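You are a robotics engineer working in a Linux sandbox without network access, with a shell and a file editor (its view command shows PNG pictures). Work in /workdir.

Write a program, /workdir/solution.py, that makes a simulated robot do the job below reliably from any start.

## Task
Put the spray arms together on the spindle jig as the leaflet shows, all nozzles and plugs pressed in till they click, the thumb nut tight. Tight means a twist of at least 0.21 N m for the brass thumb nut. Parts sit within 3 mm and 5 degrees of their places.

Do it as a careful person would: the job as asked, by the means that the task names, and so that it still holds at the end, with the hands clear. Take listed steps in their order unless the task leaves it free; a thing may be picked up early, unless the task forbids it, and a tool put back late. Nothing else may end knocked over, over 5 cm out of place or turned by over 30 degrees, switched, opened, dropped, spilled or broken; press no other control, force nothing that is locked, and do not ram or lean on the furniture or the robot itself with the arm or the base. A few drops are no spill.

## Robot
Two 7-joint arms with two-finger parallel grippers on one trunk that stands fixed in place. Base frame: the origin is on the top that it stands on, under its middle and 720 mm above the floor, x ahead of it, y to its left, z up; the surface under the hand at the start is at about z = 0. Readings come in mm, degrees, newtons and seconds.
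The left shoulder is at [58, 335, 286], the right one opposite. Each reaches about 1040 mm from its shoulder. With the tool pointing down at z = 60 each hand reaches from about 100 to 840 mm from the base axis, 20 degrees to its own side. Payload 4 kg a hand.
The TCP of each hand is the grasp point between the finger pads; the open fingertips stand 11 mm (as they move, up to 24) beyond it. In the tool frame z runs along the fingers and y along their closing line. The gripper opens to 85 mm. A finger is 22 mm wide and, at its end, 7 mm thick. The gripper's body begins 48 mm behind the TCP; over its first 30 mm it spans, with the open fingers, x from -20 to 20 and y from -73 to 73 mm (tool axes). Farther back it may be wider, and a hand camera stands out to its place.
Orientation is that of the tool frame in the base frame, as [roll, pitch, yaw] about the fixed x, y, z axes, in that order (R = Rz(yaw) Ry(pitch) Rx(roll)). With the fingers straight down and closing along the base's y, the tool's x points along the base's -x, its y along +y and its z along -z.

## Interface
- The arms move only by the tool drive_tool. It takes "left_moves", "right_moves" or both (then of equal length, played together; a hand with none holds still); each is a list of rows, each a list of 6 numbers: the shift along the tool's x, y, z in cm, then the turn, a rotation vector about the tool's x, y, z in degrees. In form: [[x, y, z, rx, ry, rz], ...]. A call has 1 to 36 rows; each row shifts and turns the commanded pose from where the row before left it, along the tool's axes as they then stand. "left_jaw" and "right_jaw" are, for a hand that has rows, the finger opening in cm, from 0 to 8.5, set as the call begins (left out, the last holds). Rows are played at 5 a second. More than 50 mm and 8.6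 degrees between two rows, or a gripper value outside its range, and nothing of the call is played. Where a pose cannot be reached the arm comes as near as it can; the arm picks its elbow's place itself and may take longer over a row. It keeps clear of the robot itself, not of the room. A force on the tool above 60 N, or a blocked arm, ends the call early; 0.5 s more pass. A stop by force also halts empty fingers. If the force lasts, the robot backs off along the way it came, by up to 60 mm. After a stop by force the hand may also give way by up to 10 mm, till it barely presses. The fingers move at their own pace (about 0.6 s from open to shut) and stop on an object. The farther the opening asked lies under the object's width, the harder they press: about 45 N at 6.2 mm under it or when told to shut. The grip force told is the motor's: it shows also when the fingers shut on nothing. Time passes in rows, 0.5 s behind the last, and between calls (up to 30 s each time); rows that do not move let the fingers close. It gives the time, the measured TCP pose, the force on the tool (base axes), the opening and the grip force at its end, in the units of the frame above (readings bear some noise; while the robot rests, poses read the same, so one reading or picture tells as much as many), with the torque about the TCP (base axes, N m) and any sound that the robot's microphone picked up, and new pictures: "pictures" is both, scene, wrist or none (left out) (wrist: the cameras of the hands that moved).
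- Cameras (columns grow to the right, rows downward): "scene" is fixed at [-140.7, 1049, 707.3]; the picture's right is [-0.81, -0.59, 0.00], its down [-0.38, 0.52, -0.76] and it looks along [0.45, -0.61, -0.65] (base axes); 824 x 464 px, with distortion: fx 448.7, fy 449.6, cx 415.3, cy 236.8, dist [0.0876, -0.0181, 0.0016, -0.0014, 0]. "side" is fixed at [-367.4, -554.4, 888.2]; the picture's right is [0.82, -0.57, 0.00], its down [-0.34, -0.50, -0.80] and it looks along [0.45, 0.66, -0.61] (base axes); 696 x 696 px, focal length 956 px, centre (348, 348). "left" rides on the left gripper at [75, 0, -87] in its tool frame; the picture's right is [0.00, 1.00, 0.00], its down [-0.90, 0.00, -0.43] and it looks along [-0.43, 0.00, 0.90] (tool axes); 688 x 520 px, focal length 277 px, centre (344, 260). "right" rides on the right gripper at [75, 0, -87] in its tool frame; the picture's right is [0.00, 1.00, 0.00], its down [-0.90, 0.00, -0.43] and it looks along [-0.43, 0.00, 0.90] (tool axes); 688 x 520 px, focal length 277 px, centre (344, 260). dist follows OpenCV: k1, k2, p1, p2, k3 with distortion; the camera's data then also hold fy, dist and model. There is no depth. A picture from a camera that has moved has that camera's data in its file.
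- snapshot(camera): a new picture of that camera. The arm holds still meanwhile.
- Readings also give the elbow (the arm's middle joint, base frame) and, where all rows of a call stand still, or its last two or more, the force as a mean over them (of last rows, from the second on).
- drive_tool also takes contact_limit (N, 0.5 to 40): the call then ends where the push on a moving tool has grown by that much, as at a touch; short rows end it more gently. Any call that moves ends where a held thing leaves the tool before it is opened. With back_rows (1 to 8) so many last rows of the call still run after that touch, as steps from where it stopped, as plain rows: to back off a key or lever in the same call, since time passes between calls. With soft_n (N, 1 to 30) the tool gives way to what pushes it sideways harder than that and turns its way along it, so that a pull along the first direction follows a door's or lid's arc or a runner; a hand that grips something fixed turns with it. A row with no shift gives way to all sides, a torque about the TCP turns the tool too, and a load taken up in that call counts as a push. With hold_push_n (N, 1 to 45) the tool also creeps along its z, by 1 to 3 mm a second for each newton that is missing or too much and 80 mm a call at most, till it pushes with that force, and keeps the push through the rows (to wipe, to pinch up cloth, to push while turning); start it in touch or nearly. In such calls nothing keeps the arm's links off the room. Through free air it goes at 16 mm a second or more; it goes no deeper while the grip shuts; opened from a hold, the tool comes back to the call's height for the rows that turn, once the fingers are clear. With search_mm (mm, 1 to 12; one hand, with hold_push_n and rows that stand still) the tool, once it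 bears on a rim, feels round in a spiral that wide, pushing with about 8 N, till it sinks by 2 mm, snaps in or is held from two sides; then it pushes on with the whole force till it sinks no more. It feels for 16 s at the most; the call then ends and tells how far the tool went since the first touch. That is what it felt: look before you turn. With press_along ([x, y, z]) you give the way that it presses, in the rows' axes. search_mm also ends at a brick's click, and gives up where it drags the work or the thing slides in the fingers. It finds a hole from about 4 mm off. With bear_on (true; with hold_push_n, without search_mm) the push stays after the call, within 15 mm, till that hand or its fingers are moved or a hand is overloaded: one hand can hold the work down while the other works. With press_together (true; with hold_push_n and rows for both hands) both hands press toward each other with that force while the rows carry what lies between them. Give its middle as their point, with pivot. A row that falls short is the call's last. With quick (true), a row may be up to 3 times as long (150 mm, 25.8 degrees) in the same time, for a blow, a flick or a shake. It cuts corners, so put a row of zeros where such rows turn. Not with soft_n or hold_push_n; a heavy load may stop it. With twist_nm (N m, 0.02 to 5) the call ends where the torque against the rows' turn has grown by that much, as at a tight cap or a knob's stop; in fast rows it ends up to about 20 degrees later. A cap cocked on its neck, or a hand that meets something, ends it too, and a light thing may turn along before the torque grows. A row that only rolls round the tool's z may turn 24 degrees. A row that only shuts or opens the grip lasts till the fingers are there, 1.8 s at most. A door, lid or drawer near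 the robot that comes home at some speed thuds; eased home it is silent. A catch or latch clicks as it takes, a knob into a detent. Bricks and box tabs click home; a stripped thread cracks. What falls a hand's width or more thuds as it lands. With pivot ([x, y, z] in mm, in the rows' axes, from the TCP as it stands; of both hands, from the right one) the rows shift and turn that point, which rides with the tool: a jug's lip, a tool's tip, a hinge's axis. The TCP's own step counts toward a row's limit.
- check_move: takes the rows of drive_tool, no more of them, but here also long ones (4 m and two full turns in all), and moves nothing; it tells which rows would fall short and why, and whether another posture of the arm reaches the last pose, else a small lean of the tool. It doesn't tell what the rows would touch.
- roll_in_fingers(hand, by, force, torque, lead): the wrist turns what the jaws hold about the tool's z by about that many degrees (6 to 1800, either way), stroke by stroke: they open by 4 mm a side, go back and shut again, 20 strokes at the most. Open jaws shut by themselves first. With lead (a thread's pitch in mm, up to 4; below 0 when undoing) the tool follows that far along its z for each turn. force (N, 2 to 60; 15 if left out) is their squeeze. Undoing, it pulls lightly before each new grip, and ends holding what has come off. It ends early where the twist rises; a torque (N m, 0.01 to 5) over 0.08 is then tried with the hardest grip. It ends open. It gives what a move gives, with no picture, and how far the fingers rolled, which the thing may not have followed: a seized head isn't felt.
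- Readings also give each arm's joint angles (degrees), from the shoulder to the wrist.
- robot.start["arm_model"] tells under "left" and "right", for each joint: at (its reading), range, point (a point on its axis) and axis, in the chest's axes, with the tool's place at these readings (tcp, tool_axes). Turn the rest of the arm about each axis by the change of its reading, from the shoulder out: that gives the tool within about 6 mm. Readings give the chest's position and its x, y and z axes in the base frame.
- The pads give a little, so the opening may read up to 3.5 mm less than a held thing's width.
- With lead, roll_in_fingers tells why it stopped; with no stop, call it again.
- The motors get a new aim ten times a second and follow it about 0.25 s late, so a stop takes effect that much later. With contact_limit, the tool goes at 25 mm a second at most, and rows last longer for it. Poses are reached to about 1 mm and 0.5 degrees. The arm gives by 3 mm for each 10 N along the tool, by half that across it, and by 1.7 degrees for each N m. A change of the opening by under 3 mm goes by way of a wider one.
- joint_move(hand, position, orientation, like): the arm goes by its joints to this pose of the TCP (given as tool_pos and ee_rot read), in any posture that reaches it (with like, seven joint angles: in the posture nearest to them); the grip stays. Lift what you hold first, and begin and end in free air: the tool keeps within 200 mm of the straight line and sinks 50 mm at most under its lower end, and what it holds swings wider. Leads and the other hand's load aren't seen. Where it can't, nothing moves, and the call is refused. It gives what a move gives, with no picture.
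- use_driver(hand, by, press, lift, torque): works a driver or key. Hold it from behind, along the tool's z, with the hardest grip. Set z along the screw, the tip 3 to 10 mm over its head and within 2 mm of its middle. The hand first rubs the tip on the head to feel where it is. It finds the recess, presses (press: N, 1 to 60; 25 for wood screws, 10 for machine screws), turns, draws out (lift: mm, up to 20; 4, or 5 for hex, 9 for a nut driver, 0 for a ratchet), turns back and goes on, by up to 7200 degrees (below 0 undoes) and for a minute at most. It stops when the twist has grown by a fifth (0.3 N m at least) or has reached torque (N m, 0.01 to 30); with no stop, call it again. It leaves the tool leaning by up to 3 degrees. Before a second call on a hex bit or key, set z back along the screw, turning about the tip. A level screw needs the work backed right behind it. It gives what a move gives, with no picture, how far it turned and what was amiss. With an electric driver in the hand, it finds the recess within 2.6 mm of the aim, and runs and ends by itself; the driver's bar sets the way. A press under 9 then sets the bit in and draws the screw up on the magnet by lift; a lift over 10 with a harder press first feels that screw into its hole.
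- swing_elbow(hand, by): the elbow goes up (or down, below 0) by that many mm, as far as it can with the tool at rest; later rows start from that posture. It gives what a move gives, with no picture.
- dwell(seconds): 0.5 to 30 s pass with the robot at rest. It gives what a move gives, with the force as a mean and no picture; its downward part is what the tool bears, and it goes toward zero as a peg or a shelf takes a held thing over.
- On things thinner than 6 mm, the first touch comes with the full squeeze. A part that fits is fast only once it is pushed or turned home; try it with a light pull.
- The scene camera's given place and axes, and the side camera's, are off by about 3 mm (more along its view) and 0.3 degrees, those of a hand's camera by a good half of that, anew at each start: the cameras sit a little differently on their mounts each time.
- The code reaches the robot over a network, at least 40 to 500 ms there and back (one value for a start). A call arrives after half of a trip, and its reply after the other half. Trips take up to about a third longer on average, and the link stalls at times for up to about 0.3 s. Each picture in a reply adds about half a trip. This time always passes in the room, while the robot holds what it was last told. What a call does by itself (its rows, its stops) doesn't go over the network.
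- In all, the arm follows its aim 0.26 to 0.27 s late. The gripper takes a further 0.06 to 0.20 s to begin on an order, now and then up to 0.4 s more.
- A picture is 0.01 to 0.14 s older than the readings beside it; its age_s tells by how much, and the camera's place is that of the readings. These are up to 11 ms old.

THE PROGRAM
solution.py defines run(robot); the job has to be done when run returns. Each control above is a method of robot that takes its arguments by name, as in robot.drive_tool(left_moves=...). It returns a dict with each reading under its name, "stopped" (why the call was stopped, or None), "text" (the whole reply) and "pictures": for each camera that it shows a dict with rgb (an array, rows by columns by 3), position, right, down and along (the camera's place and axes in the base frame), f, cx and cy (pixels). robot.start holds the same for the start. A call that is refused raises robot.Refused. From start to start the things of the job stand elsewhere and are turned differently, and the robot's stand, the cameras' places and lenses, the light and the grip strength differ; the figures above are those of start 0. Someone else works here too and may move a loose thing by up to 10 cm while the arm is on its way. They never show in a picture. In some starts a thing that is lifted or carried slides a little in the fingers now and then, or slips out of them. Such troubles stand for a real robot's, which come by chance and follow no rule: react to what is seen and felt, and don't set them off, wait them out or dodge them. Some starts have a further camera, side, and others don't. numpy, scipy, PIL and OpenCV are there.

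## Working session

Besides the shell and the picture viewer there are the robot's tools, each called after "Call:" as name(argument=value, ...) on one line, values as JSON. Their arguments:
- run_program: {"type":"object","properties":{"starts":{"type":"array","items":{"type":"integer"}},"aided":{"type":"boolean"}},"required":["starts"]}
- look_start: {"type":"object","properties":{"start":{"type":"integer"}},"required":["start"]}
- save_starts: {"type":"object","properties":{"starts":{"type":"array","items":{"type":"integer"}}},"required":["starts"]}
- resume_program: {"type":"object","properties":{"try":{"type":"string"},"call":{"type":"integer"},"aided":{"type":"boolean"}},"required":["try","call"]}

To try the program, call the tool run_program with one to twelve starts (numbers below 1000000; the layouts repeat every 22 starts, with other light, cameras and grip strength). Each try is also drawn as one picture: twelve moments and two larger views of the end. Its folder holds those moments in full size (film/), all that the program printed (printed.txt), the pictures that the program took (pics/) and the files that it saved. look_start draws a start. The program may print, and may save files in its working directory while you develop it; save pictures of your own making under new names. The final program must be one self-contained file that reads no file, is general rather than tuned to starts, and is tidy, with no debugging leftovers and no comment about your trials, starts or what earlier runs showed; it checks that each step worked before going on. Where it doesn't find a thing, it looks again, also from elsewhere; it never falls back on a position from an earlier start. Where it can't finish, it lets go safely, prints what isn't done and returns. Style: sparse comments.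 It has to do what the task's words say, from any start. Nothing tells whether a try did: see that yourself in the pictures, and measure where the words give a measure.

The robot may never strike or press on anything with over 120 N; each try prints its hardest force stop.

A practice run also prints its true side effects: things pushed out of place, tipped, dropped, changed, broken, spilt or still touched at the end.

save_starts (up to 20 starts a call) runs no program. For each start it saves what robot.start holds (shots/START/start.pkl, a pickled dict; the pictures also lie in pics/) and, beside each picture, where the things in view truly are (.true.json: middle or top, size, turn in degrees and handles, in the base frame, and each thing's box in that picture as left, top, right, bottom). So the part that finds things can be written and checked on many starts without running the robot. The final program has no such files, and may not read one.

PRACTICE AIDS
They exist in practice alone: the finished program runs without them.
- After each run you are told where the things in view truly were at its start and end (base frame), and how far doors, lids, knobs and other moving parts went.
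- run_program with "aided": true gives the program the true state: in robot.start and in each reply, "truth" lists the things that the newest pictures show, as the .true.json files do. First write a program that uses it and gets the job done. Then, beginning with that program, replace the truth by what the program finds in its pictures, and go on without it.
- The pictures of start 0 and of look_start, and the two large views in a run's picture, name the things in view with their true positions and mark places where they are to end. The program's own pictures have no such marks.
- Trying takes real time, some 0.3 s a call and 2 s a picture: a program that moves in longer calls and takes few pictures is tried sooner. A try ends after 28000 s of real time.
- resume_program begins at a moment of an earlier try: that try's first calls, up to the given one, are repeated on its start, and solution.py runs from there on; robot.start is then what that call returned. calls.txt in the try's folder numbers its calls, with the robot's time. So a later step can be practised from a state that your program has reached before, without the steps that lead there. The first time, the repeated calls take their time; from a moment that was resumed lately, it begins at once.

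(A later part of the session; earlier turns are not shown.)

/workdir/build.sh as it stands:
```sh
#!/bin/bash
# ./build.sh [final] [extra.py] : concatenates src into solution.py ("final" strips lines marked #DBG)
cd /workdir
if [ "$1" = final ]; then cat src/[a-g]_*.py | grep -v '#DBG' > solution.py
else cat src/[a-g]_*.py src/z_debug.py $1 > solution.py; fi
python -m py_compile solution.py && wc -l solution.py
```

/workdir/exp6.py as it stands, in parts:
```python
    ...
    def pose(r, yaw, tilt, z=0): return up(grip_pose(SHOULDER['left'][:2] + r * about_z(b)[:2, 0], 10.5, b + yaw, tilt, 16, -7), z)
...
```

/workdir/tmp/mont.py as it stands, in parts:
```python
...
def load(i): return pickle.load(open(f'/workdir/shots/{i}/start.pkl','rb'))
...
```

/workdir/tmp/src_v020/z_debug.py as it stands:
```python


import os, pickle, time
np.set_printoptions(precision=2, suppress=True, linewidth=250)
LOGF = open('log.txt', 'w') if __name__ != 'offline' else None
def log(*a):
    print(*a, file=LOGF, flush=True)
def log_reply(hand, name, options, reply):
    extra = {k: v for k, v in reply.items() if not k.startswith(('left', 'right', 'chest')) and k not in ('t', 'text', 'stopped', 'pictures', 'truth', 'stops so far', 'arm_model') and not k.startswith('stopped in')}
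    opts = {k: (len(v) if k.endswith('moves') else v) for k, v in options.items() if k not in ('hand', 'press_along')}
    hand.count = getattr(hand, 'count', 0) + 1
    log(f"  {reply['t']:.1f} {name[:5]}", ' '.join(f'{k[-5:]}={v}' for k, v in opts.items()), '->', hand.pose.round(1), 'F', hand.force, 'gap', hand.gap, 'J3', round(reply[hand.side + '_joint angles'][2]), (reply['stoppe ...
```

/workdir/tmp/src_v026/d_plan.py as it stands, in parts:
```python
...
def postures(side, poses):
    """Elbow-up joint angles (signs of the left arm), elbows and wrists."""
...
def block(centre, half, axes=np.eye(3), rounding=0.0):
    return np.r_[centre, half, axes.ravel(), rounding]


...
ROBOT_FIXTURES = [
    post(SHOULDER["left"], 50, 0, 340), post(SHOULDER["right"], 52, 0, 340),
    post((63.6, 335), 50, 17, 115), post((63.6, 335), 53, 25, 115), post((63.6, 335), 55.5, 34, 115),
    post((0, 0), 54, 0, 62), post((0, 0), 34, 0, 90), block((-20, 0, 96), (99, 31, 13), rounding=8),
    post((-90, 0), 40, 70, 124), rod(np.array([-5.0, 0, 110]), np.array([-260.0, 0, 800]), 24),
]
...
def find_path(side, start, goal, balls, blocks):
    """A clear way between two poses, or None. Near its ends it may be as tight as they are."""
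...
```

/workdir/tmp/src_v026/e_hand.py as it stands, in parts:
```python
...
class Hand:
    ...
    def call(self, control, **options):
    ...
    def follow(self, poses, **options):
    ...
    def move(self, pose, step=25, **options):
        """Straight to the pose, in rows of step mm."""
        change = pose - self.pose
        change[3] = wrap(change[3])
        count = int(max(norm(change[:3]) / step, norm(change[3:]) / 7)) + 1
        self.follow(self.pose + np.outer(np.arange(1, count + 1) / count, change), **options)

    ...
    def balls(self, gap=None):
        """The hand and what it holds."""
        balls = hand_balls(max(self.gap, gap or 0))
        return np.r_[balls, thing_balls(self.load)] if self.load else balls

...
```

```bash
cd /workdir; python - <<'E'
from PIL import Image
import glob
ims=[]
for s in (16,17,7,4,8,1):
    f=sorted(glob.glob(f'runs/026_start{s}/film/*.png'))[-1]
    im=Image.open(f); print(s,f,im.size); ims.append(im)
E
for s in 12; do grep -n -v '^  [0-9]\|^  look\|^found [^w]\|^found wash n\|beside\|   load\|   held\|elbow' runs/026_start$s/log.txt | awk '/plan wash arm/{f=1} f' | head -50 | cut -c1-150; done
```

```text
16 runs/026_start16/film/11_1566s.png (640, 400)
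17 runs/026_start17/film/11_2076s.png (640, 400)
7 runs/026_start7/film/11_1928s.png (640, 400)
4 runs/026_start4/film/11_3046s.png (640, 400)
8 runs/026_start8/film/11_704s.png (640, 400)
1 runs/026_start1/film/11_1654s.png (640, 400)
79:plan wash arm [339.48 608.85  18.  ] room 7.0 [347.12 608.33  26.68 176.07  40.     0.  ] stance -1 relay
82:   confirm wash arm [-2.35 -1.09] [0.06 0.06]
87:found wash arm [254.1 623.3  -0. ] 0.71 1
88:TROUBLE the wash arm was not where it had been seen
97:jig again [-0.14  0.01] [0. 0.] [0.73 0.74 0.74]
98:   inspect wash arm [ 0.18 -0.26 -0.54] 0.07
99:plan wash arm [254.11 623.29  -0.  ] room 4.9 [299.98 619.85  25.72  -4.29  -0.     0.  ] stance 1 
104:   confirm wash arm [-0.75 -0.14] [0.81 0.81]
107:   confirm wash arm [ 0.16 -0.08] [0.84 0.84]
113:put wash arm [345.31 370.5   32.  ] room 7.0 [345.34 324.05  57.38 -89.96  -0.    -0.  ]
115:FORCED DROP wash arm 0.21 [318.4 597.1  82.7 -11.9  -0.4  -0.3]
118:TROUBLE the wash arm slipped out of the fingers
123:   TRUTH wash arm [([279.0, 604.0, 9.0], 0)]
130:jig again [-0.23 -0.05] [0. 0.] [0.68 0.7  0.7 ]
131:   inspect wash arm [-0.26 -0.17 -2.34] 0.07
134:   TRUTH wash arm [([279.0, 604.0, 9.0], 0)]
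137:found wash arm [278.7 605.   18. ] 0.82 -1
138:plan wash arm [278.72 604.95  18.  ] room 7.0 [286.2  603.32  26.68 167.7   40.    -0.  ] stance -1 relay
141:   TRUTH wash arm [([279.0, 604.0, 9.0], 0)]
142:   confirm wash arm [-0.11 -0.07] [0.67 0.67]
145:   confirm wash arm [-2.51  0.54] [0.69 0.69]
151:put wash arm [278.35 596.35 156.  ] room 7.0 [271.84 601.97 163.53 139.16 -50.     0.  ]
156:   TRUTH wash arm [([286.0, 589.0, 203.0], 90)]
162:plan wash arm [278.35 596.35 156.  ] room 7.0 [298.53 578.9  163.66 -40.84 -50.     0.  ] stance 0 relay
167:   TRUTH wash arm [([285.0, 591.0, 156.0], 90)]
168:   confirm wash arm [-0.76  0.87] [0.44 0.44]
171:   confirm wash arm [0.03 0.2 ] [0.4 0.4]
177:put wash arm [285.15 590.46   0.  ] room 7.0 [293.19 590.46  26.16 180.    40.     0.  ]
182:   TRUTH wash arm [([285.0, 591.0, 54.0], 179)]
188:plan wash arm [285.15 590.46   0.  ] room 5.4 [282.01 590.46  27.27   0.    30.     0.  ] stance 1 
191:   TRUTH wash arm [([285.0, 590.0, 9.0], 180)]
192:   confirm wash arm [ 0.4  -0.42] [0.34 0.63]
197:found wash arm [285.6 590.2  18. ] 0.71 -1
198:TROUBLE the wash arm was not where it had been seen
207:jig again [-0.13  0.01] [0. 0.] [0.69 0.69 0.69]
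208:   inspect wash arm [ 0.04 -0.01 -1.82] 0.08
209:plan wash arm [285.59 590.21  18.  ] room 7.0 [285.59 590.21  24.68 179.66  -0.     0.  ] stance -1 relay
212:   confirm wash arm [ 0.43 -0.16] [0.82 0.82]
215:   confirm wash arm [-0.17  0.  ] [0.81 0.81]
221:put wash arm [485.07 710.6   18.  ] room 7.0 [ 485.15  710.9    24.7  -105.     -0.      0.  ]
226:   TRUTH wash arm [([485.0, 710.0, 54.0], 180)]
232:plan wash arm [485.07 710.6   18.  ] room 7.0 [483.09 703.21  26.68  75.    40.     0.  ] stance -1 relay
237:   confirm wash arm [-0.18 -0.47] [0.86 0.86]
241:   confirm wash arm [0.74 3.44] [0.72 0.72]
247:put wash arm [459.53 657.65 156.  ] room 7.0 [454.   664.63 163.54 128.36 -50.     0.  ]
252:   TRUTH wash arm [([465.0, 650.0, 205.0], 90)]
258:plan wash arm [459.53 657.65 156.  ] room 7.0 [476.08 636.73 163.66 -51.64 -50.     0.  ] stance 0 relay
264:   TRUTH wash arm [([464.0, 650.0, 156.0], 90)]
265:   confirm wash arm [-0.82  0.74] [0.79 0.79]
268:   confirm wash arm [-0.3  -0.03] [0.77 0.77]
```

View /workdir/runs/026_start16/film.png

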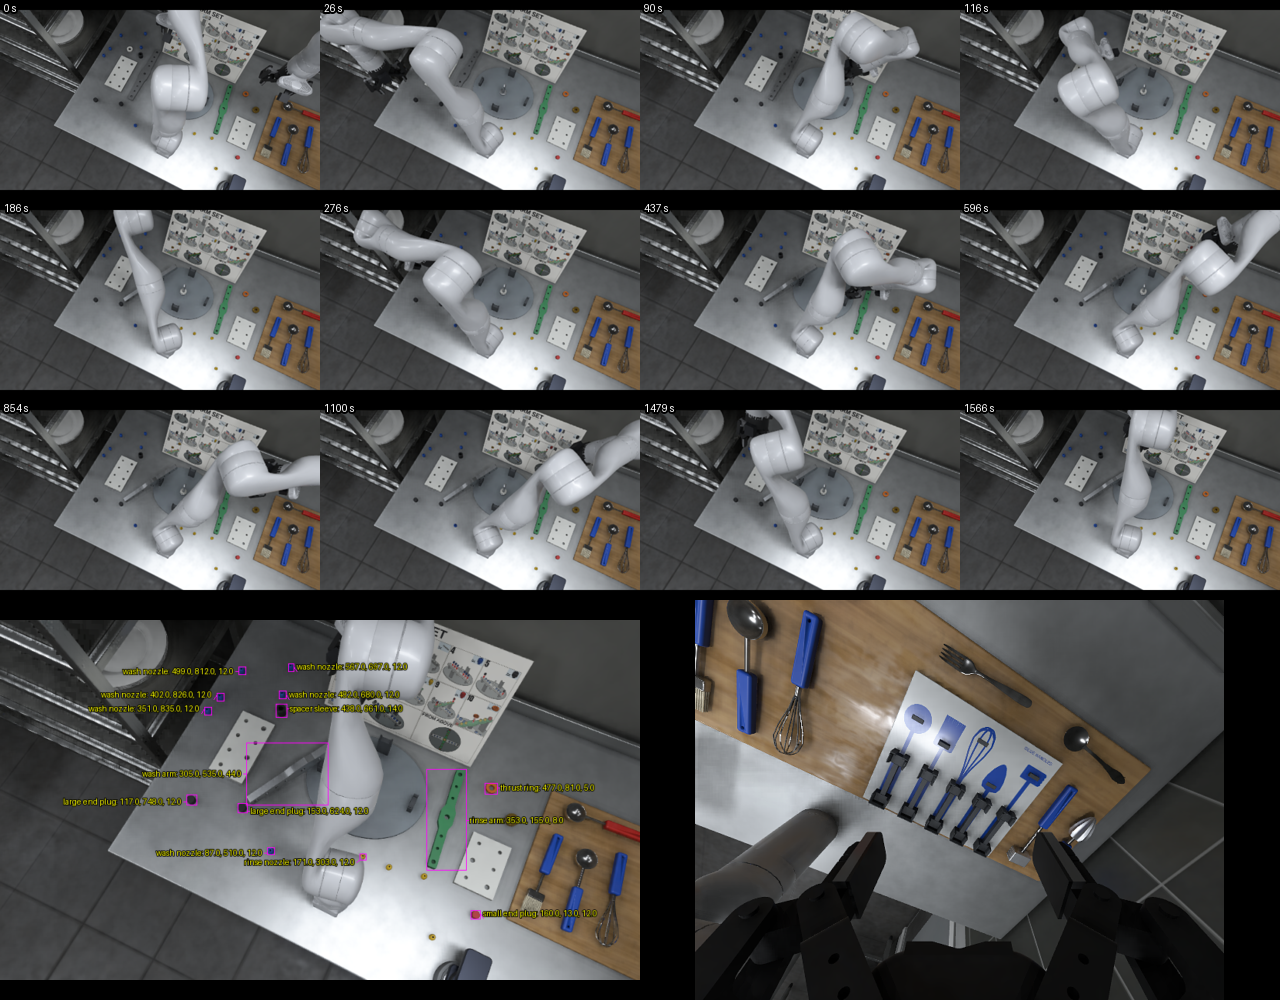

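```bash
cd /workdir; n=$(grep -n 'TROUBLE the robot refused' runs/026_start21/log.txt | head -1 | cut -d: -f1); sed -n "$((n-22)),$((n+14))p" runs/026_start21/log.txt | cut -c1-230; tail -5 runs/026_start21/calls.txt | cut -c1-250
```

```text
   confirm rinse nozzle [ 0.17 -0.21] [0.87 0.87]
  794.8 drive moves=4 limit=4 -> [ 417.1   41.3   39.  -106.6   -0.    -0.1] F [ 1.1 -0.1 -0.4] gap 24.7 J3 -16  
  795.9 drive moves=2 limit=4 -> [ 415.5   40.8   33.8 -106.6   -0.    -0.1] F [-1.   0.3 -0.8] gap 24.7 J3 -19  
  797.3 drive moves=2 t_jaw=0.2 -> [ 415.6   40.7   33.8 -106.6   -0.5    0.1] F [ 0.5 -0.1  0.2] gap 13.8 J3 -18  
   held [-0.3   0.37 -0.46]
  798.7 drive moves=4 -> [ 415.5   40.7   80.2 -106.6   -0.    -0.1] F [-0.4  1.2 -0.7] gap 13.8 J3 -25  
put rinse nozzle [380.14 320.63  85.  ] room 7.0 [379.92 320.82 118.8  -39.79  -0.     0.  ]
  801.2 drive moves=9 -> [380.7 321.1 140.5 -40.    0.2  -0.3] F [-0.5  0.7  1.1] gap 13.8 J3 -25  
  look
   TRUTH rinse nozzle [([244.0, 320.0, 95.0], 0)]
   load rinse nozzle [-0.98  0.24  0.44] perp -0.5 -2.5 [0.57 0.87]
  802.5 drive moves=2 -> [380.1 321.3 133.1 -39.7   0.1   0.2] F [ 0.3 -0.8  0.2] gap 13.8 J3 -27  
  804.8 drive moves=11 limit=3 -> [379.8 320.9 123.7 -39.7   0.1   0.1] F [ 0.1  1.1 -0.6] gap 13.8 J3 -27 stopped in row 9 (left hand): touch 
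  810.5 drive moves=4 ush_n=30 ch_mm=5 -> [379.1 321.4 117.6 -40.    0.4  -0.5] F [ 0.  -0.6  0.3] gap 13.8 J3 -27 stopped in row 4 (left hand): it sank and bears again, or is held from two sides {'the left tool went since the fir
   seated [-0.83  0.2  -1.2 ] True
  811.7 drive moves=2 t_jaw=2.3 -> [379.1 321.4 117.5 -40.    0.4  -0.5] F [ 0.3  0.3 -0.2] gap 22.4 J3 -27  
  812.9 drive moves=3 -> [379.1 320.5 152.2 -40.    0.4  -0.5] F [-0.1  0.4 -0.1] gap 22.4 J3 -34  
  look
   TRUTH rinse nozzle [([242.0, 321.0, 95.0], 0)]
   inspect rinse nozzle [-0.06 -0.15 -2.84] 0.88
plan small end plug [ 77.9  247.39  -0.  ] room 7.0 [ 79.4  239.82  35.57 101.24  40.     0.  ] stance 1 
  819.8 drive moves=29 t_jaw=2.9 -> [ 85.  212.9  80.6 101.1  40.    0.2] F [-0.5  0.2 -0.3] gap 28.5 J3 -74  
TROUBLE the robot refused a move (it found no way there; nothing moved)
plan small end plug [ 77.9  247.39  -0.  ] room 7.0 [ 82.98 241.59  35.57 131.24  40.     0.  ] stance 1 
  821.6 drive moves=4 t_jaw=2.9 -> [102.7 219.1  80.5 131.3  39.8  -0.1] F [0.3 0.2 0.1] gap 28.5 J3 -72  
TROUBLE the robot refused a move (it found no way there; nothing moved)
plan small end plug [ 77.9  247.39  -0.  ] room 6.1 [ 86.99 244.3   34.69 161.24  46.     0.  ] stance 1 
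  823.8 drive moves=4 t_jaw=2.9 -> [116.8 234.   80.1 161.2  46.1   0.2] F [ 0.4 -0.2  0.1] gap 28.5 J3 -68  
  826.2 swing by=178.58565587162343 -> [116.7 234.   80.1 161.1  46.1   0.1] F [ 0.8  1.2 -0.4] gap 28.5 J3 -31  
   elbow off [ 63. 102. -25.]
  look
   confirm small end plug [-1.45  0.92] [0.76 0.76]
  827.7 drive moves=3 -> [101.2 237.7  58.8 158.4  46.3   0. ] F [-0.4  0.5  0.1] gap 28.5 J3 -33  
  look
   confirm small end plug [0.11 0.17] [0.7 0.7]
  829.7 drive moves=5 limit=4 -> [ 90.1 244.8  40.  161.4  45.7  -0.3] F [ 1.1 -0.9  0.6] gap 28.5 J3 -38  
  831.0 drive moves=3 limit=4 -> [ 85.8 244.7  34.7 160.9  45.9   0.4] F [-0.5 -0.1  0. ] gap 28.5 J3 -37  
524 897.5 s drive_tool
525 899.2 s drive_tool
526 901.0 s drive_tool
527 902.8 s drive_tool
528 904.5 s drive_tool
```

```bash
cd /workdir; grep -v '^  [0-9]\|^  look\|beside\|   load\|   held\|elbow\|inspect\|seated' runs/026_start5/log.txt | awk '/FORCED DROP rinse nozzle/{f=1} f' | head -60 | cut -c1-190
```

```text
FORCED DROP rinse nozzle 0.38 [452.9   8.5  87.8 118.4  -0.5   0.1]
TROUBLE the rinse nozzle slipped out of the fingers
found rinse nozzle [383.1  71.6   7. ] 0.77 0
plan rinse nozzle [383.07  71.57   7.  ] room 7.0 [402.26  54.    27.06 137.51  40.    -0.  ] stance 0 relay
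   confirm rinse nozzle [-0.59 -0.25] [0.75 0.75]
   confirm rinse nozzle [0.13 0.27] [0.79 0.79]
put rinse nozzle [445.65  70.4   -0.  ] room 7.0 [ 435.68   53.12   27.09 -120.    -50.      0.  ]
   TRUTH rinse nozzle [([560.0, -93.0, 12.0], 0)]
plan rinse nozzle [445.65  70.4   -0.  ] room 7.0 [ 445.65   70.4    34.26 -100.     -0.      0.  ] stance 1 
   confirm rinse nozzle [-0.63  0.64] [0.84 0.84]
   confirm rinse nozzle [0.17 0.04] [0.84 0.84]
put rinse nozzle [293.14 270.09  85.  ] room 7.0 [ 293.22  270.3   119.8  -109.75   -0.     -0.  ]
plan rinse nozzle [524.65 -63.54  -0.  ] room 7.0 [524.65 -63.54  34.26 160.86  -0.    -0.  ] stance 1 
   TRUTH rinse nozzle [([560.0, -93.0, 12.0], 0)]
   confirm rinse nozzle [ 0.1  -0.73] [0.83 0.83]
   confirm rinse nozzle [ 0.1  -0.04] [0.79 0.79]
put rinse nozzle [397.1  270.54  85.  ] room 7.0 [ 396.89  270.18  118.8  -119.54   -0.     -0.  ]
plan rinse nozzle [586.5  -12.62  -0.  ] room 7.0 [586.5  -12.62  34.26 140.27  -0.    -0.  ] stance 1 
   TRUTH rinse nozzle [([560.0, -93.0, 12.0], 0)]
   confirm rinse nozzle [ 0.11 -0.56] [0.8 0.8]
   confirm rinse nozzle [0.23 0.08] [0.83 0.83]
put rinse nozzle [429.98 270.95  85.  ] room 7.0 [430.54 270.86 120.2  170.52   0.    -0.  ]
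FORCED DROP rinse nozzle 0.86 [509.  183.7 190.7 159.7   0.2  -0. ]
TROUBLE the rinse nozzle slipped out of the fingers
jig again [-0.23 -0.09] [0. 0.] [0.75 0.77 0.77]
found rinse nozzle [496.2 196.3   7. ] 0.68 0
plan rinse nozzle [559.93 -92.47  -0.  ] room 7.0 [ 559.93  -92.47   34.26 -177.95   -0.      0.  ] stance 1 
   TRUTH rinse nozzle [([560.0, -93.0, 12.0], 0)]
   confirm rinse nozzle [ 0.25 -0.35] [0.82 0.82]
   confirm rinse nozzle [ 0.1  -0.29] [0.77 0.77]
put rinse nozzle [429.98 270.95  85.  ] room 7.0 [ 430.82  271.27  118.71 -159.48    0.     -0.  ]
   TRUTH rinse nozzle [([433.0, 272.0, 119.0], 1)]
   TRUTH rinse nozzle [([429.0, 271.0, 95.0], 0)]
drag rinse nozzle [485.46 192.24   7.  ] 0 (array([481.72, 190.83,  38.09,  60.  ,   0.  ,   0.  ]), array([14.04,  5.29,  0.  ,  0.  ,  0.  ,  0.  ]))
found rinse nozzle [483.8 191.3  -0. ] 0.49 1
TROUBLE there is no room to grip the rinse nozzle
jig again [-0.2  0.3] [0. 0.] [0.74 0.78 0.78]
plan rinse nozzle [483.75 191.31  -0.  ] room 2.9 [482.85 191.68  35.8  157.81 -10.     0.  ] stance 1 
   confirm rinse nozzle [-0.96 -1.98] [0.31 0.52]
found rinse nozzle [497.6 194.5   7. ] 0.67 0
TROUBLE the rinse nozzle was not where it had been seen
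jig again [-0.27  0.19] [0. 0.] [0.72 0.76 0.76]
drag rinse nozzle [486.65 191.11   7.  ] 0 (array([482.83, 189.94,  38.09,  45.  ,   0.  ,   0.  ]), array([7.43, 6.69, 0.  , 0.  , 0.  , 0.  ]))
found rinse nozzle [497.3 195.5   7. ] 0.74 0
TROUBLE there is no room to grip the rinse nozzle
drag rinse nozzle [486.4 191.9   7. ] 0 (array([482.6 , 190.64,  38.09, 285.  ,   0.  ,   0.  ]), array([7.27, 6.87, 0.  , 0.  , 0.  , 0.  ]))
found rinse nozzle [497.2 195.5   7. ] 0.8 0
TROUBLE there is no room to grip the rinse nozzle
drag rinse nozzle [486.34 191.72   7.  ] 0 (array([482.57, 190.39,  38.09, 285.  ,   0.  ,   0.  ]), array([7.15, 7.  , 0.  , 0.  , 0.  , 0.  ]))
found rinse nozzle [497.7 194.9   7. ] 0.73 0
TROUBLE there is no room to grip the rinse nozzle
drag rinse nozzle [486.69 191.56   7.  ] 0 (array([482.86, 190.38,  38.09, 285.  ,   0.  ,   0.  ]), array([7.42, 6.71, 0.  , 0.  , 0.  , 0.  ]))
found rinse nozzle [497.3 195.    7. ] 0.72 0
TROUBLE there is no room to grip the rinse nozzle
drag rinse nozzle [486.38 191.45   7.  ] 0 (array([482.58, 190.23,  38.09, 135.  ,   0.  ,   0.  ]), array([7.33, 6.8 , 0.  , 0.  , 0.  , 0.  ]))
   TRUTH rinse nozzle [([429.0, 271.0, 95.0], 0)]
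found rinse nozzle [497.8 195.3   7. ] 0.82 0
TROUBLE there is no room to grip the rinse nozzle
```

```bash
cd /workdir; n=$(grep -n '^drag rinse' runs/026_start5/log.txt | sed -n 3p | cut -d: -f1); sed -n "$((n)),$((n+14))p" runs/026_start5/log.txt | cut -c1-200; echo; for s in 3 13; do n=$(grep -n '^drag' runs/026_start$s/log.txt | cut -d: -f1); for k in $n; do sed -n "$((k)),$((k+30))p" runs/026_start$s/log.txt | grep -v 'look\|elbow\|swing' | cut -c1-170 | awk '{print} /^found|TROUBLE/{exit}'; done; done; ls runs/026_start5/pics | tail -4
```

```text
drag rinse nozzle [486.4 191.9   7. ] 0 (array([482.6 , 190.64,  38.09, 285.  ,   0.  ,   0.  ]), array([7.27, 6.87, 0.  , 0.  , 0.  , 0.  ]))
  1091.4 drive moves=2 t_jaw=0.0 -> [466.9 157.7 196.   59.8  24.9  -0.3] F [-0.4 -0.6  0.5] gap 0.0 J3 8  
  1098.2 drive moves=30 -> [481.2 191.9  82.8 -75.   -0.3  -0. ] F [ 0.3 -1.1 -0.6] gap 0.0 J3 53  
  1101.5 joint like=[18.327927100809767, 34.814918040833206, 0.0, 104.73723298187141, 0.3850716212406695, 40.61331849916073, -123.62060509587116] ition=[481.2, 191.9, 82.8] ation=[-179.99999999999997,
   elbow mended [0. 3. 2.]
  1103.2 drive moves=4 -> [483.2 189.1  52.7 -75.   -0.1   0.3] F [-0.6  0.4  0.3] gap 0.0 J3 2  
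  1104.2 drive moves=1 -> [482.  191.5  52.1 -74.9   0.1  -0.1] F [0.6 0.2 0.2] gap 0.0 J3 2  
  1106.3 drive moves=6 limit=2 -> [483.2 190.9  40.8 -74.9   0.1  -0.1] F [-0.2  0.7  0.3] gap 0.0 J3 2  
  1108.4 drive moves=8 limit=2 -> [483.  190.5  37.5 -74.9   0.1  -0.1] F [-0.8  0.3  0.6] gap 0.0 J3 2 stopped in row 7 (left hand): touch 
  1109.5 drive moves=1 -> [482.5 190.8  37.6 -74.9   0.1   0. ] F [0.6 0.5 1.9] gap 0.0 J3 2  
  1111.2 drive moves=3 limit=8 -> [483.9 192.6  37.6 -75.3   0.1  -0. ] F [0.3 0.6 3.8] gap 0.0 J3 2 stopped in row 3 (left hand): touch 
  1113.2 drive moves=6 -> [484.3 191.4  81.4 -75.3  -0.    0. ] F [-0.3 -0.4  0. ] gap 0.0 J3 3  
  1115.1 drive moves=4 t_jaw=8.5 -> [506.1 153.3 233.6 -59.9  -0.    0.1] F [-0.5  0.7  0.1] gap 85.4 J3 9  
  look
  1119.7 drive moves=11 t_jaw=8.5 -> [ 400.8  107.4  154.2 -134.8  -24.9   -0. ] F [ 0.9 -0.2 -0.8] gap 85.4 J3 -2  

drag rinse nozzle [404.04 352.28  17.  ] 0 (array([402.98, 340.74,  49.67, 150.  ,  30.  , -30.  ]), array([ 14.04, -42.75,   0.  ,   0.  ,   0.  ,   0.  ]))
  1222.9 drive moves=2 t_jaw=0.0 -> [434.7 369.2 151.7 139.7   0.1  -0. ] F [-0.4  0.3  0.4] gap 0.1 J3 27  
  1225.2 drive moves=7 -> [408.7 310.7  83.1 150.3  30.2 -30.5] F [-0.3  0.3 -0.5] gap 0.1 J3 40  
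  1228.5 drive moves=4 -> [403.3 331.9  61.1 149.9  30.  -29.5] F [0.2 0.7 0.8] gap 0.1 J3 16  
  1229.5 drive moves=1 -> [405.  331.9  59.3 149.7  30.2 -30.3] F [-0.3  0.6  0.4] gap 0.1 J3 16  
  1231.4 drive moves=6 limit=2 -> [403.4 339.6  52.9 150.1  29.7 -30. ] F [0.1 0.5 0.6] gap 0.1 J3 16  
  1233.3 drive moves=9 limit=2 -> [403.7 338.7  49.5 150.1  29.7 -30. ] F [-0.4  0.  -0.5] gap 0.1 J3 16 stopped in row 5 (left hand): touch 
  1234.2 drive moves=1 -> [404.  338.9  48.8 150.1  29.7 -30. ] F [ 0.  -0.4  0. ] gap 0.1 J3 16  
  1237.3 drive moves=12 limit=8 -> [416.8 297.4  47.7 150.   29.7 -30. ] F [0.1 0.  0.4] gap 0.1 J3 14  
  1239.2 drive moves=6 -> [423.1 267.6  81.5 150.   29.6 -30. ] F [ 0.5 -0.2  0.5] gap 0.1 J3 13  
  1241.8 drive moves=5 t_jaw=8.5 -> [411.4 351.7 236.4 165.   12.3   0. ] F [-0.7 -0.6  0.2] gap 85.4 J3 13  
  1245.0 drive moves=10 t_jaw=8.5 -> [ 423.3  384.7  194.5 -119.9   24.9   -0.2] F [0.7 0.2 0.6] gap 85.4 J3 28  
found rinse nozzle [410.8 362.2  17. ] 0.7 0
drag thrust ring [313.22 255.43  14.5 ] 1 (array([306.78, 251.24,  44.64, 330.  , -15.  ,  30.  ]), array([-38.97,  22.5 ,   0.  ,   0.  ,   0.  ,   0.  ]))
  1474.9 drive moves=2 t_jaw=0.0 -> [343.9 466.4 211.6  90.1 -25.2  -0.3] F [-1.3 -0.3  0.3] gap 0.1 J3 -29  
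  1478.9 drive moves=16 -> [302.8 225.1  82.9 -30.3 -15.1  29.9] F [ 0.   1.1 -0.1] gap 0.1 J3 -43  
  1482.5 drive moves=5 -> [305.5 244.5  55.3 -30.1 -15.1  29.8] F [0.1 0.1 0.1] gap 0.1 J3 -9  
  1483.4 drive moves=1 -> [305.7 243.2  56.4 -30.  -15.2  30.5] F [-0.4  0.  -0.5] gap 0.1 J3 -9  
  1485.5 drive moves=6 limit=2 -> [307.5 251.2  46.7 -29.7 -15.   29.8] F [0.3 0.5 0. ] gap 0.1 J3 -8  
  1487.8 drive moves=8 limit=2 -> [307.6 250.7  41.8 -30.2 -15.   29.8] F [-0.5  0.9  0.6] gap 0.1 J3 -8 stopped in row 8 (left hand): touch 
  1488.7 drive moves=1 -> [307.5 250.6  41.7 -30.2 -15.   29.8] F [ 0.6 -0.2  2.5] gap 0.1 J3 -8  
  1491.4 drive moves=12 limit=8 -> [282.3 266.4  41.5 -30.1 -14.9  30. ] F [-0.5  0.   2.3] gap 0.1 J3 -7 stopped in row 10 (left hand): touch 
  1493.3 drive moves=6 -> [278.4 240.9  78.  -30.2 -14.8  29.9] F [ 0.  -1.4  0. ] gap 0.1 J3 -12  
  1496.7 drive moves=9 t_jaw=8.5 -> [391.2 299.6 219.4  29.8 -11.8   0.2] F [-0.2  0.1 -0.1] gap 85.4 J3 -6  
   TRUTH thrust ring [([286.0, 272.0, 16.0], 0)]
  1500.3 drive moves=11 t_jaw=8.5 -> [324.3 218.9 195.1 105.2  24.9  -0. ] F [0.6 0.8 0.4] gap 85.4 J3 27  
  1503.9 drive moves=8 t_jaw=8.5 -> [379.6 237.1 246.  165.   24.9   0. ] F [ 0.3  0.4 -1.3] gap 85.4 J3 40  
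  1508.2 drive moves=8 t_jaw=8.5 -> [353.7 107.6 263.2 105.   36.8   0.4] F [ 0.2 -0.7 -0.1] gap 85.4 J3 24  
TROUBLE there is no room to grip the thrust ring
drag small end plug [199.34 245.35  11.5 ] -1 (array([199.34, 241.96,  48.86,  90.  ,  30.  ,   0.  ]), array([-38.97, -22.5 ,   0.  ,   0.  ,   0.  ,   0.  ]))
  1521.1 drive moves=2 t_jaw=0.0 -> [468.  270.5 152.5 150.2   9.4   0. ] F [ 0.  -0.1 -0.1] gap 0.0 J3 -8  
  1524.2 drive moves=9 -> [196.4 219.2  89.3  89.8  29.9   0.2] F [-0.5  0.5  0.8] gap 0.0 J3 -22  
  1526.2 drive moves=5 -> [201.8 234.7  59.6  89.9  29.9   0.2] F [-0.5  0.1 -1.2] gap 0.0 J3 -19  
  1527.3 drive moves=1 -> [199.8 235.1  60.8  90.   30.2  -0.2] F [ 0.6  0.7 -1.2] gap 0.0 J3 -19  
  1529.6 drive moves=6 limit=2 -> [198.3 240.3  51.6  90.   30.3  -0.2] F [-0.2 -0.1  0.2] gap 0.0 J3 -18  
  1531.6 drive moves=8 limit=2 -> [198.9 241.4  49.   90.4  29.8   0.2] F [ 1.1  0.2 -0.8] gap 0.0 J3 -17 stopped in row 5 (left hand): touch 
  1532.8 drive moves=1 -> [198.9 241.4  48.9  90.4  29.9   0.1] F [-0.9 -1.   6. ] gap 0.0 J3 -17  
  1535.1 drive moves=12 limit=8 -> [184.5 234.2  50.4  90.7  30.2  -0.3] F [-0.1 -0.6  0.4] gap 0.0 J3 -18 stopped in row 7 (left hand): touch 
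  1537.4 drive moves=6 -> [184.4 211.4  89.   90.7  30.1  -0.3] F [0.8 1.  0.4] gap 0.0 J3 -23  
  1539.3 drive moves=4 t_jaw=8.5 -> [173.1 143.3 211.9  75.   36.8   0. ] F [ 0.1 -0.2 -0.5] gap 85.3 J3 -31  
   TRUTH small end plug [([191.0, 241.0, 12.0], 180)]
  1542.0 drive moves=4 t_jaw=8.5 -> [219.9 169.4 182.7 105.   37.3   0.1] F [-0.8  1.2 -0.5] gap 85.3 J3 -21  
found small end plug [191.1 241.3  23. ] 0.75 -1
623_left.json
623_left.png
625_left.json
625_left.png
```

```bash
cd /workdir; n=$(grep -n 'TROUBLE the robot refused' runs/026_start21/log.txt | sed -n 3p | cut -d: -f1); sed -n "$((n-8)),\$p" runs/026_start21/log.txt | cut -c1-200 | head -50
```

```text
  868.6 drive moves=2 limit=4 -> [-28.2 137.6  36.2  19.5  19.9  -0.1] F [0.  0.2 0. ] gap 28.4 J3 -38  
  870.0 drive moves=2 t_jaw=0.6 -> [-28.4 137.3  36.4  19.5  19.9  -0.1] F [-0.3  0.5 -0.2] gap 17.6 J3 -38  
   held [ 0.25 -0.15 -0.16]
  871.5 drive moves=4 -> [-28.8 137.4  81.7  19.   20.2  -0. ] F [ 0.5  0.  -0.6] gap 17.6 J3 -50  
put small end plug [415.   321.26  85.  ] room 7.0 [416.65 320.67 121.4  160.43  20.    -0.  ]
  882.7 drive moves=36 -> [122.7  48.8 245.8 -20.1  60.1   2.6] F [-0.8 -0.3 -0.1] gap 17.6 J3 -80  
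  883.9 drive moves=3 -> [143.6  51.5 242.4  -6.6  58.   -2. ] F [ 0.3 -0.1 -0.8] gap 17.6 J3 -80  
FORCED DROP small end plug 0.48 [143.6  51.5 242.4  -6.6  58.   -2. ]
TROUBLE the robot refused a move (row 1 steps farther than a row can; nothing moved)
put small end plug [295.44 100.38  -0.  ] room 7.0 [295.14  98.65  36.4   80.    20.     0.  ]
  892.9 drive moves=36 -> [278.7 109.1  94.1  70.3  22.2   2.7] F [ 0.  -0.2  0.4] gap 17.6 J3 -85  
  894.2 drive moves=3 -> [295.  100.5  81.7  80.   20.4   0.1] F [-0.7  0.9  0.1] gap 17.6 J3 -83  
TROUBLE the robot refused a move (it found no way there; nothing moved)
put small end plug [315.44 100.42  -0.  ] room 7.0 [315.74  98.69  36.4  100.    20.     0.  ]
  895.7 drive moves=3 -> [315.   98.8  81.1 100.1  20.    0.2] F [-0.4 -0.4 -0.6] gap 17.6 J3 -82  
TROUBLE the robot refused a move (it found no way there; nothing moved)
put small end plug [315.44 100.42  -0.  ] room 7.0 [316.57  99.07  36.4  130.    20.     0.  ]
  897.5 drive moves=4 -> [317.9  99.2  81.2 129.9  19.8   0. ] F [ 0.4 -0.3 -0.1] gap 17.6 J3 -79  
TROUBLE the robot refused a move (it found no way there; nothing moved)
put small end plug [315.44 100.42  -0.  ] room 7.0 [317.09  99.82  36.4  160.    20.     0.  ]
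  899.2 drive moves=4 -> [316.1  98.8  82.5 160.   20.    0. ] F [-0.8  0.2 -0.2] gap 17.6 J3 -77  
TROUBLE the robot refused a move (it found no way there; nothing moved)
put small end plug [315.44 100.42  -0.  ] room 7.0 [ 317.17  100.72   36.4  -170.     20.      0.  ]
  901.0 drive moves=4 -> [ 317.5  101.5   80.7 -169.8   20.1   -0.2] F [ 0.6  0.  -0.6] gap 17.6 J3 -74  
TROUBLE the robot refused a move (it found no way there; nothing moved)
put small end plug [315.44 100.42  -0.  ] room 7.0 [ 316.78  101.54   36.4  -140.     20.      0.  ]
  902.8 drive moves=4 -> [ 317.2  101.6   80.9 -140.3   20.3    0.5] F [-0.1  0.1  0.3] gap 17.6 J3 -71  
TROUBLE the robot refused a move (it found no way there; nothing moved)
put small end plug [315.44 100.42  -0.  ] room 7.0 [ 316.04  102.06   36.4  -110.     20.      0.  ]
  904.5 drive moves=4 -> [ 315.4  102.    81.6 -110.    19.8   -0.2] F [-0.3 -0.9 -0.3] gap 17.6 J3 -62  
```

```bash
cd /workdir; grep -n '894.2\|819.8\|892.9' runs/026_start21/calls.txt; cat > tmp/x_elbow.py <<'E'

def run(robot):
    hand = Hand(robot, 'left')
    def show(tag):
        (joints,), (elbow,), _ = postures('left', hand.pose[None])
        print(tag, hand.joints.round(), 'want', joints.round(), hand.pose.round())
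        return joints
    joints = show('start')
    angles = Rotation.from_matrix(hand.axes).as_euler("xyz", degrees=True)
    place = {"position": hand.point.tolist(), "orientation": angles.tolist()}
    for share in (0.5, 1, 0.25):
        try:
            hand.call("joint_move", hand='left', like=(hand.joints + (joints - hand.joints) * share).tolist(), **place)
            show(f'joint {share}')
            break
        except Trouble as t:
            print(share, t)
    for _ in range(3):
        (joints,), (elbow,), _ = postures('left', hand.pose[None])
        hand.call("swing_elbow", hand='left', by=float(max(elbow[2] - hand.elbow[2], 0) + 20))
        show('swing')
E
./build.sh tmp/x_elbow.py
```

```text
489:489 819.8 s drive_tool
521:521 892.9 s drive_tool
522:522 894.2 s drive_tool
1649 solution.py
```

Call:
resume_program(try="026_start21", call=489)

```text
start 21: the program ran to its end; ended at 826 s after 6 calls; force stops 0; side effects: none; picture: runs/027_start21/film.png
truly, at the start (base frame, mm): wash arm middle [288.0, 542.0, 9.0], turned -1.0 degrees; rinse arm middle [275.0, 85.0, 8.0], turned -2.0 degrees; bearing bush middle [384.0, 644.0, 6.0], turned 65.0 degrees; spacer sleeve middle [467.0, 771.0, 14.0], turned 104.0 degrees; thrust ring middle [492.0, 63.0, 5.0], turned -70.0 degrees; wash nozzle middle [-18.0, 427.0, 12.0], turned 110.0 degrees; wash nozzle middle [98.0, 581.0, 12.0], turned 100.0 degrees; wash nozzle middle [279.0, 761.0, 12.0], turned 70.0 degrees; large end plug middle [389.0, 749.0, 12.0], turned -28.0 degrees; wash nozzle middle [247.0, 706.0, 16.0], turned 0.0 degrees; wash nozzle middle [101.0, 510.0, 12.0], turned -106.0 degrees; wash nozzle middle [603.0, 698.0, 12.0], turned -164.0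 degrees; large end plug middle [531.0, 646.0, 12.0], turned 25.0 degrees; rinse nozzle middle [131.0, 228.0, 12.0], turned -69.0 degrees; small end plug middle [78.0, 247.0, 12.0], turned -29.0 degrees; small end plug middle [-26.0, 138.0, 12.0], turned 142.0 degrees
truly, at the end (base frame, mm): wash arm middle [295.0, 320.0, 41.0], turned -90.0 degrees; rinse arm middle [294.0, 321.0, 86.0], turned 0.0 degrees; bearing bush middle [295.0, 320.0, 26.0], turned 136.0 degrees; spacer sleeve middle [296.0, 320.0, 64.0], turned 113.0 degrees; thrust ring middle [492.0, 63.0, 5.0], turned -70.0 degrees; wash nozzle middle [295.0, 370.0, 53.0], turned 54.0 degrees; wash nozzle middle [295.0, 399.0, 53.0], turned 125.0 degrees; wash nozzle middle [296.0, 212.0, 53.0], turned -104.0 degrees; large end plug middle [294.0, 460.0, 53.0], turned -75.0 degrees; wash nozzle middle [295.0, 428.0, 53.0], turned -17.0 degrees; wash nozzle middle [295.0, 270.0, 53.0], turned 152.0 degrees; wash nozzle middle [296.0, 241.0, 53.0], turned -140.0 degrees; large end plug middle [296.0, 180.0, 53.0], turned -108.0 degrees; rinse nozzle middle [242.0, 321.0, 95.0], turned -25.0 degrees; small end plug middle [78.0, 247.0, 12.0], turned -29.0 degrees; small end plug middle [-26.0, 138.0, 12.0], turned 142.0 degrees
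start [  33.   68.  -74.  130. -138.  -77.  115.] want [ 78.  36.   0. 131.   0.  53.   0.] [ 85. 213.  80. 101.  40.   0.]
0.5 the robot refused a move (it found no way there; nothing moved)
1 the robot refused a move (it found no way there; nothing moved)
joint 0.25 [  33.   68.  -74.  130. -138.  -77.  115.] want [ 78.  36.   0. 131.   0.  53.   0.] [ 85. 213.  80. 101.  40.   0.]
swing [  62.   39.  -22.  130. -168.  -54.  164.] want [ 78.  36.   0. 131.   0.  53.   0.] [ 85. 213.  80. 101.  40.   0.]
swing [  68.   38.  -14.  130. -172.  -53.  169.] want [ 78.  36.   0. 131.   0.  53.   0.] [ 85. 213.  80. 101.  40.   0.]
swing [  68.   38.  -14.  130. -172.  -53.  169.] want [ 78.  36.   0. 131.   0.  53.   0.] [ 85. 213.  80. 101.  40.   0.]
```

```bash
cd /workdir; python - <<'E'
import pickle
s=pickle.load(open('shots/0/start.pkl','rb'))
print([j['range'] for j in s['arm_model']['left']['joints']] if 'joints' in s['arm_model']['left'] else s['arm_model']['left'])
E
grep -n 'J3' runs/026_start21/log.txt | awk '{for(i=1;i<=NF;i++) if($i=="J3") j=$(i+1); if (j>40||j<-40|| $0 ~ /swing|joint/) print}' | cut -c1-150 | sed 's/like=.*ation=.*->//' | head -40
```

```text
{'at': [-26.06, 21.87, 18.8, 75.91, -6.92, 83.32, -135.58], 'range': [[-175.0, 175.0], [-126.0, 126.0], [-175.0, 175.0], [2.0, 145.0], [-175.0, 175.0], [-117.0, 117.0], [-175.0, 175.0]], 'point': [[60.0, 330.0, -128.3], [57.6, 334.8, 0.0], [125.2, 375.0, 195.3], [200.0, 404.8, 389.7], [352.2, 545.1, 364.8], [427.5, 618.6, 352.5], [427.6, 618.6, 185.1]], 'axis': [[0.0, 0.0, -1.0], [-0.4394, 0.8983, 0.0], [0.3346, 0.1637, 0.928], [-0.6846, 0.7189, 0.1201], [0.7095, 0.6951, -0.116], [-0.6998, 0.7144, 0.0004], [0.0, 0.0005, -1.0]], 'slides': [False, False, False, False, False, False, False], 'tcp': [427.6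, 618.7, 43.0], 'tool_axes': [[-1.0, 0.0001, 0.0], [0.0001, 1.0, 0.0005], [0.0, 0.0005, -1.0]]}
1:  4.7 drive moves=20 -> [ 390.1 -520.8  330.8 -150.1   -0.1   -0.2] F [-0.3 -0.5 -0.1] gap 85.1 J3 44  
8:  17.9 drive moves=12 -> [312.1 322.2 175.6  93.   -0.2   0. ] F [ 0.1 -0.1  0.9] gap 85.1 J3 -55  
9:  21.1 joint like=[1.5275175107438912, 3.8696362096165107, 0.0, 130.74466049045637, -0.28015609438850575, 45.37025809958083, 85.66927179354767] itio
15:  30.0 drive moves=3 t_jaw=8.5 -> [424.2 687.5 283.7 -59.8   0.1   0.1] F [-0.7  0.   0.6] gap 85.1 J3 48  
16:  33.0 joint like=[-44.541880109334734, 28.662180065077155, 0.0, 72.72176304999914, -0.12412703459014196, 78.54397010682, -75.63363008001352] ition
25:  46.9 drive moves=24 t_jaw=8.5 -> [144.4  81.4 247.4 135.   37.1  -0.3] F [ 0.1 -1.  -0.2] gap 85.1 J3 -58  
26:  50.2 joint like=[60.5822642898789, 24.782574400684545, 0.0, 98.78823856946826, -9.041101886525707, 92.5364995716211, -12.93273586793427] ition=[1
77:  108.2 drive moves=12 t_jaw=8.5 -> [329.7 561.7 228.9 -89.8  25.4  -0.3] F [ 0.1 -0.3 -0.1] gap 84.9 J3 51  
78:  111.3 joint like=[-53.381118938660165, 25.599135803493034, 0.0, 94.37254129199778, -14.820838877831967, 81.30918324854902, -31.734494513661723] i
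132:  176.9 drive moves=5 -> [295.6 285.4 205.4  90.2  40.2   0.1] F [-0.8 -0.2  0.2] gap 53.8 J3 -42  
133:  178.2 drive moves=2 t_jaw=8.5 -> [293.3 227.6 237.6  90.2  37.    0. ] F [-0.8  0.  -0.5] gap 85.2 J3 -44  
134:  179.8 swing by=35.23917437262605 -> [294.  227.1 237.9  90.2  37.    0.1] F [-0.8  0.3 -0.6] gap 85.2 J3 -26  
146:  194.5 swing by=38.67902087901621 -> [-19.8 439.7  83.  -80.8  30.    0.3] F [0.  0.4 0. ] gap 26.8 J3 20  
274:  310.3 drive moves=3 -> [295.1 212.1 109.6  69.3   0.1  -0.3] F [-0.1 -0.4 -0.3] gap 24.3 J3 -41  
279:  316.2 swing by=40.88424809306673 -> [600.1 697.4  82.   58.8  10.   -0.1] F [ 0.3  0.5 -0.3] gap 27.5 J3 -16  
644:  664.1 drive moves=31 -> [ 423.8    2.    68.9 -120.1  -50.4   -0.3] F [-0.3  0.2 -1.1] gap 14.0 J3 60  
645:  666.3 joint like=[79.02316055174434, 67.55542065860948, 30.2, 75.14048255731116, 13.661052706887736, 77.41858485748725, -125.28033814168256] iti
646:  668.4 joint like=[65.34632110348868, 61.01084131721897, 0.0, 74.38096511462231, 39.22210541377547, 82.03716971497451, -144.56067628336513] ition
677:  697.7 drive moves=10 t_jaw=8.5 -> [ 320.3  335.8  218.1 -149.8   24.8    0.2] F [-0.5 -0.1 -0.5] gap 85.2 J3 -44  
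678:  699.2 swing by=35.55602809812001 -> [ 320.7  335.7  218.  -149.7   24.8    0. ] F [ 0.3 -0.4  0.7] gap 85.2 J3 -28  
687:  706.3 swing by=40.33218452268068 -> [402.2 219.2 228.8 150.1  25.2  -0.3] F [0.2 0.4 0.6] gap 85.2 J3 -16  
695:  715.4 swing by=42.370948402939916 -> [435.1  21.6  78.   80.1   0.3  -0.1] F [-0.3  0.  -0.1] gap 24.6 J3 -15  
752:  779.9 swing by=53.92295988647032 -> [ 405.3   22.9   69.  -120.1  -58.2   -0.4] F [0.  0.3 0.1] gap 14.1 J3 -13  
762:  791.5 swing by=46.48577450022458 -> [ 415.5   39.9   79.4 -110.3   -0.     0. ] F [ 0.   0.1 -0.3] gap 24.7 J3 -8  
791:  819.8 drive moves=29 t_jaw=2.9 -> [ 85.  212.9  80.6 101.1  40.    0.2] F [-0.5  0.2 -0.3] gap 28.5 J3 -74  
794:  821.6 drive moves=4 t_jaw=2.9 -> [102.7 219.1  80.5 131.3  39.8  -0.1] F [0.3 0.2 0.1] gap 28.5 J3 -72  
797:  823.8 drive moves=4 t_jaw=2.9 -> [116.8 234.   80.1 161.2  46.1   0.2] F [ 0.4 -0.2  0.1] gap 28.5 J3 -68  
798:  826.2 swing by=178.58565587162343 -> [116.7 234.   80.1 161.1  46.1   0.1] F [ 0.8  1.2 -0.4] gap 28.5 J3 -31  
809:  834.0 drive moves=5 -> [116.2 235.4  79.6 161.2  46.1   0.1] F [ 0.4  0.1 -0.5] gap 17.5 J3 -46  
811:  835.8 drive moves=4 -> [184.8 315.7 144.3 160.5  46.   -0.1] F [ 0.1 -0.6 -1.1] gap 17.5 J3 -54  
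812:  837.9 swing by=77.03173165655505 -> [185.1 316.5 144.  160.4  46.1  -0.2] F [-1.   0.2  0.1] gap 17.5 J3 -16  
821:  848.4 drive moves=4 -> [195.8 311.8 151.8 160.5  47.5  -0.3] F [ 1.  -0.4  1. ] gap 27.8 J3 -41  
826:  859.6 drive moves=36 t_jaw=2.9 -> [ 38.6 161.4 146.5  42.6  24.1  -3.5] F [-0.9 -0.2 -0.7] gap 28.7 J3 -79  
827:  862.3 drive moves=10 t_jaw=2.9 -> [-27.6 137.4  81.7  18.8  19.8   0.2] F [ 0.2  0.3 -0.4] gap 28.7 J3 -72  
828:  864.3 swing by=128.1282215051732 -> [-27.5 137.7  81.2  18.8  19.8   0.1] F [ 0.4 -0.4  0.7] gap 28.7 J3 -38  
839:  871.5 drive moves=4 -> [-28.8 137.4  81.7  19.   20.2  -0. ] F [ 0.5  0.  -0.6] gap 17.6 J3 -50  
841:  882.7 drive moves=36 -> [122.7  48.8 245.8 -20.1  60.1   2.6] F [-0.8 -0.3 -0.1] gap 17.6 J3 -80  
842:  883.9 drive moves=3 -> [143.6  51.5 242.4  -6.6  58.   -2. ] F [ 0.3 -0.1 -0.8] gap 17.6 J3 -80  
846:  892.9 drive moves=36 -> [278.7 109.1  94.1  70.3  22.2   2.7] F [ 0.  -0.2  0.4] gap 17.6 J3 -85  
847:  894.2 drive moves=3 -> [295.  100.5  81.7  80.   20.4   0.1] F [-0.7  0.9  0.1] gap 17.6 J3 -83  
```

```bash
cd /workdir; cat > tmp/x_elbow.py <<'E'

def run(robot):
    hand = Hand(robot, 'left')
    def show(tag):
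        (joints,), (elbow,), _ = postures('left', hand.pose[None])
        print(tag, hand.joints.round(), 'want', joints.round(), hand.pose.round())
        return joints
    blocks = ROBOT_FIXTURES + [block((0, 0, 0), (2000, 2000, 40))]
    path = find_path('left', hand.pose, np.array([420, 290, 300, -90, -10.0, 0]), hand.balls(), blocks)
    hand.follow(path[1:])
    for pose in ([420, 290, 300, -90, -10.0, 0], [420, 290, 300, -90, 0, 30], [460, 290, 330, -90, 0, -30], [500, 290, 330, -90, 0, -50], [500, 290, 330, -90, 0, 50]):
        hand.move(np.array(pose, float))
        joints = show('at')
        angles = Rotation.from_matrix(hand.axes).as_euler("xyz", degrees=True)
        place = {"position": hand.point.tolist(), "orientation": angles.tolist()}
        try:
            hand.call("joint_move", hand='left', like=joints.tolist(), **place)
            show('joint')
            break
        except Trouble as t:
            print(t)
E
./build.sh tmp/x_elbow.py
```

```text
1649 solution.py
```

Call:
resume_program(try="026_start21", call=489)

```text
start 21: the program ran to its end; ended at 837 s after 3 calls; force stops 0; side effects: none; picture: runs/028_start21/film.png
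truly, at the start (base frame, mm): wash arm middle [288.0, 542.0, 9.0], turned -1.0 degrees; rinse arm middle [275.0, 85.0, 8.0], turned -2.0 degrees; bearing bush middle [384.0, 644.0, 6.0], turned 65.0 degrees; spacer sleeve middle [467.0, 771.0, 14.0], turned 104.0 degrees; thrust ring middle [492.0, 63.0, 5.0], turned -70.0 degrees; wash nozzle middle [-18.0, 427.0, 12.0], turned 110.0 degrees; wash nozzle middle [98.0, 581.0, 12.0], turned 100.0 degrees; wash nozzle middle [279.0, 761.0, 12.0], turned 70.0 degrees; large end plug middle [389.0, 749.0, 12.0], turned -28.0 degrees; wash nozzle middle [247.0, 706.0, 16.0], turned 0.0 degrees; wash nozzle middle [101.0, 510.0, 12.0], turned -106.0 degrees; wash nozzle middle [603.0, 698.0, 12.0], turned -164.0 degrees; large end plug middle [531.0, 646.0, 12.0], turned 25.0 degrees; rinse nozzle middle [131.0, 228.0, 12.0], turned -69.0 degrees; small end plug middle [78.0, 247.0, 12.0], turned -29.0 degrees; small end plug middle [-26.0, 138.0, 12.0], turned 142.0 degrees
truly, at the end (base frame, mm): wash arm middle [295.0, 320.0, 41.0], turned -90.0 degrees; rinse arm middle [294.0, 321.0, 86.0], turned 0.0 degrees; spacer sleeve middle [296.0, 320.0, 64.0], turned 113.0 degrees; thrust ring middle [492.0, 63.0, 5.0], turned -70.0 degrees; wash nozzle middle [295.0, 370.0, 53.0], turned 54.0 degrees; wash nozzle middle [295.0, 399.0, 53.0], turned 125.0 degrees; wash nozzle middle [296.0, 212.0, 53.0], turned -104.0 degrees; large end plug middle [294.0, 460.0, 53.0], turned -75.0 degrees; wash nozzle middle [295.0, 428.0, 53.0], turned -17.0 degrees; wash nozzle middle [295.0, 270.0, 53.0], turned 152.0 degrees; wash nozzle middle [296.0, 241.0, 53.0], turned -140.0 degrees; large end plug middle [296.0, 180.0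, 53.0], turned -108.0 degrees; rinse nozzle middle [242.0, 321.0, 95.0], turned -25.0 degrees; small end plug middle [78.0, 247.0, 12.0], turned -29.0 degrees; small end plug middle [-26.0, 138.0, 12.0], turned 142.0 degrees; rinse nozzle middle [347.0, 321.0, 95.0], turned -173.0 degrees
at [ -32.   19.  -61.   96. -154.  -80.   55.] want [  15.   10.    0.   98.   10.   75. -107.] [420. 290. 300. -90. -10.   0.]
joint [  14.   10.    0.   98.   10.   75. -107.] want [  14.   10.    0.   98.   10.   75. -107.] [420. 290. 300. -90. -10.   0.]
```

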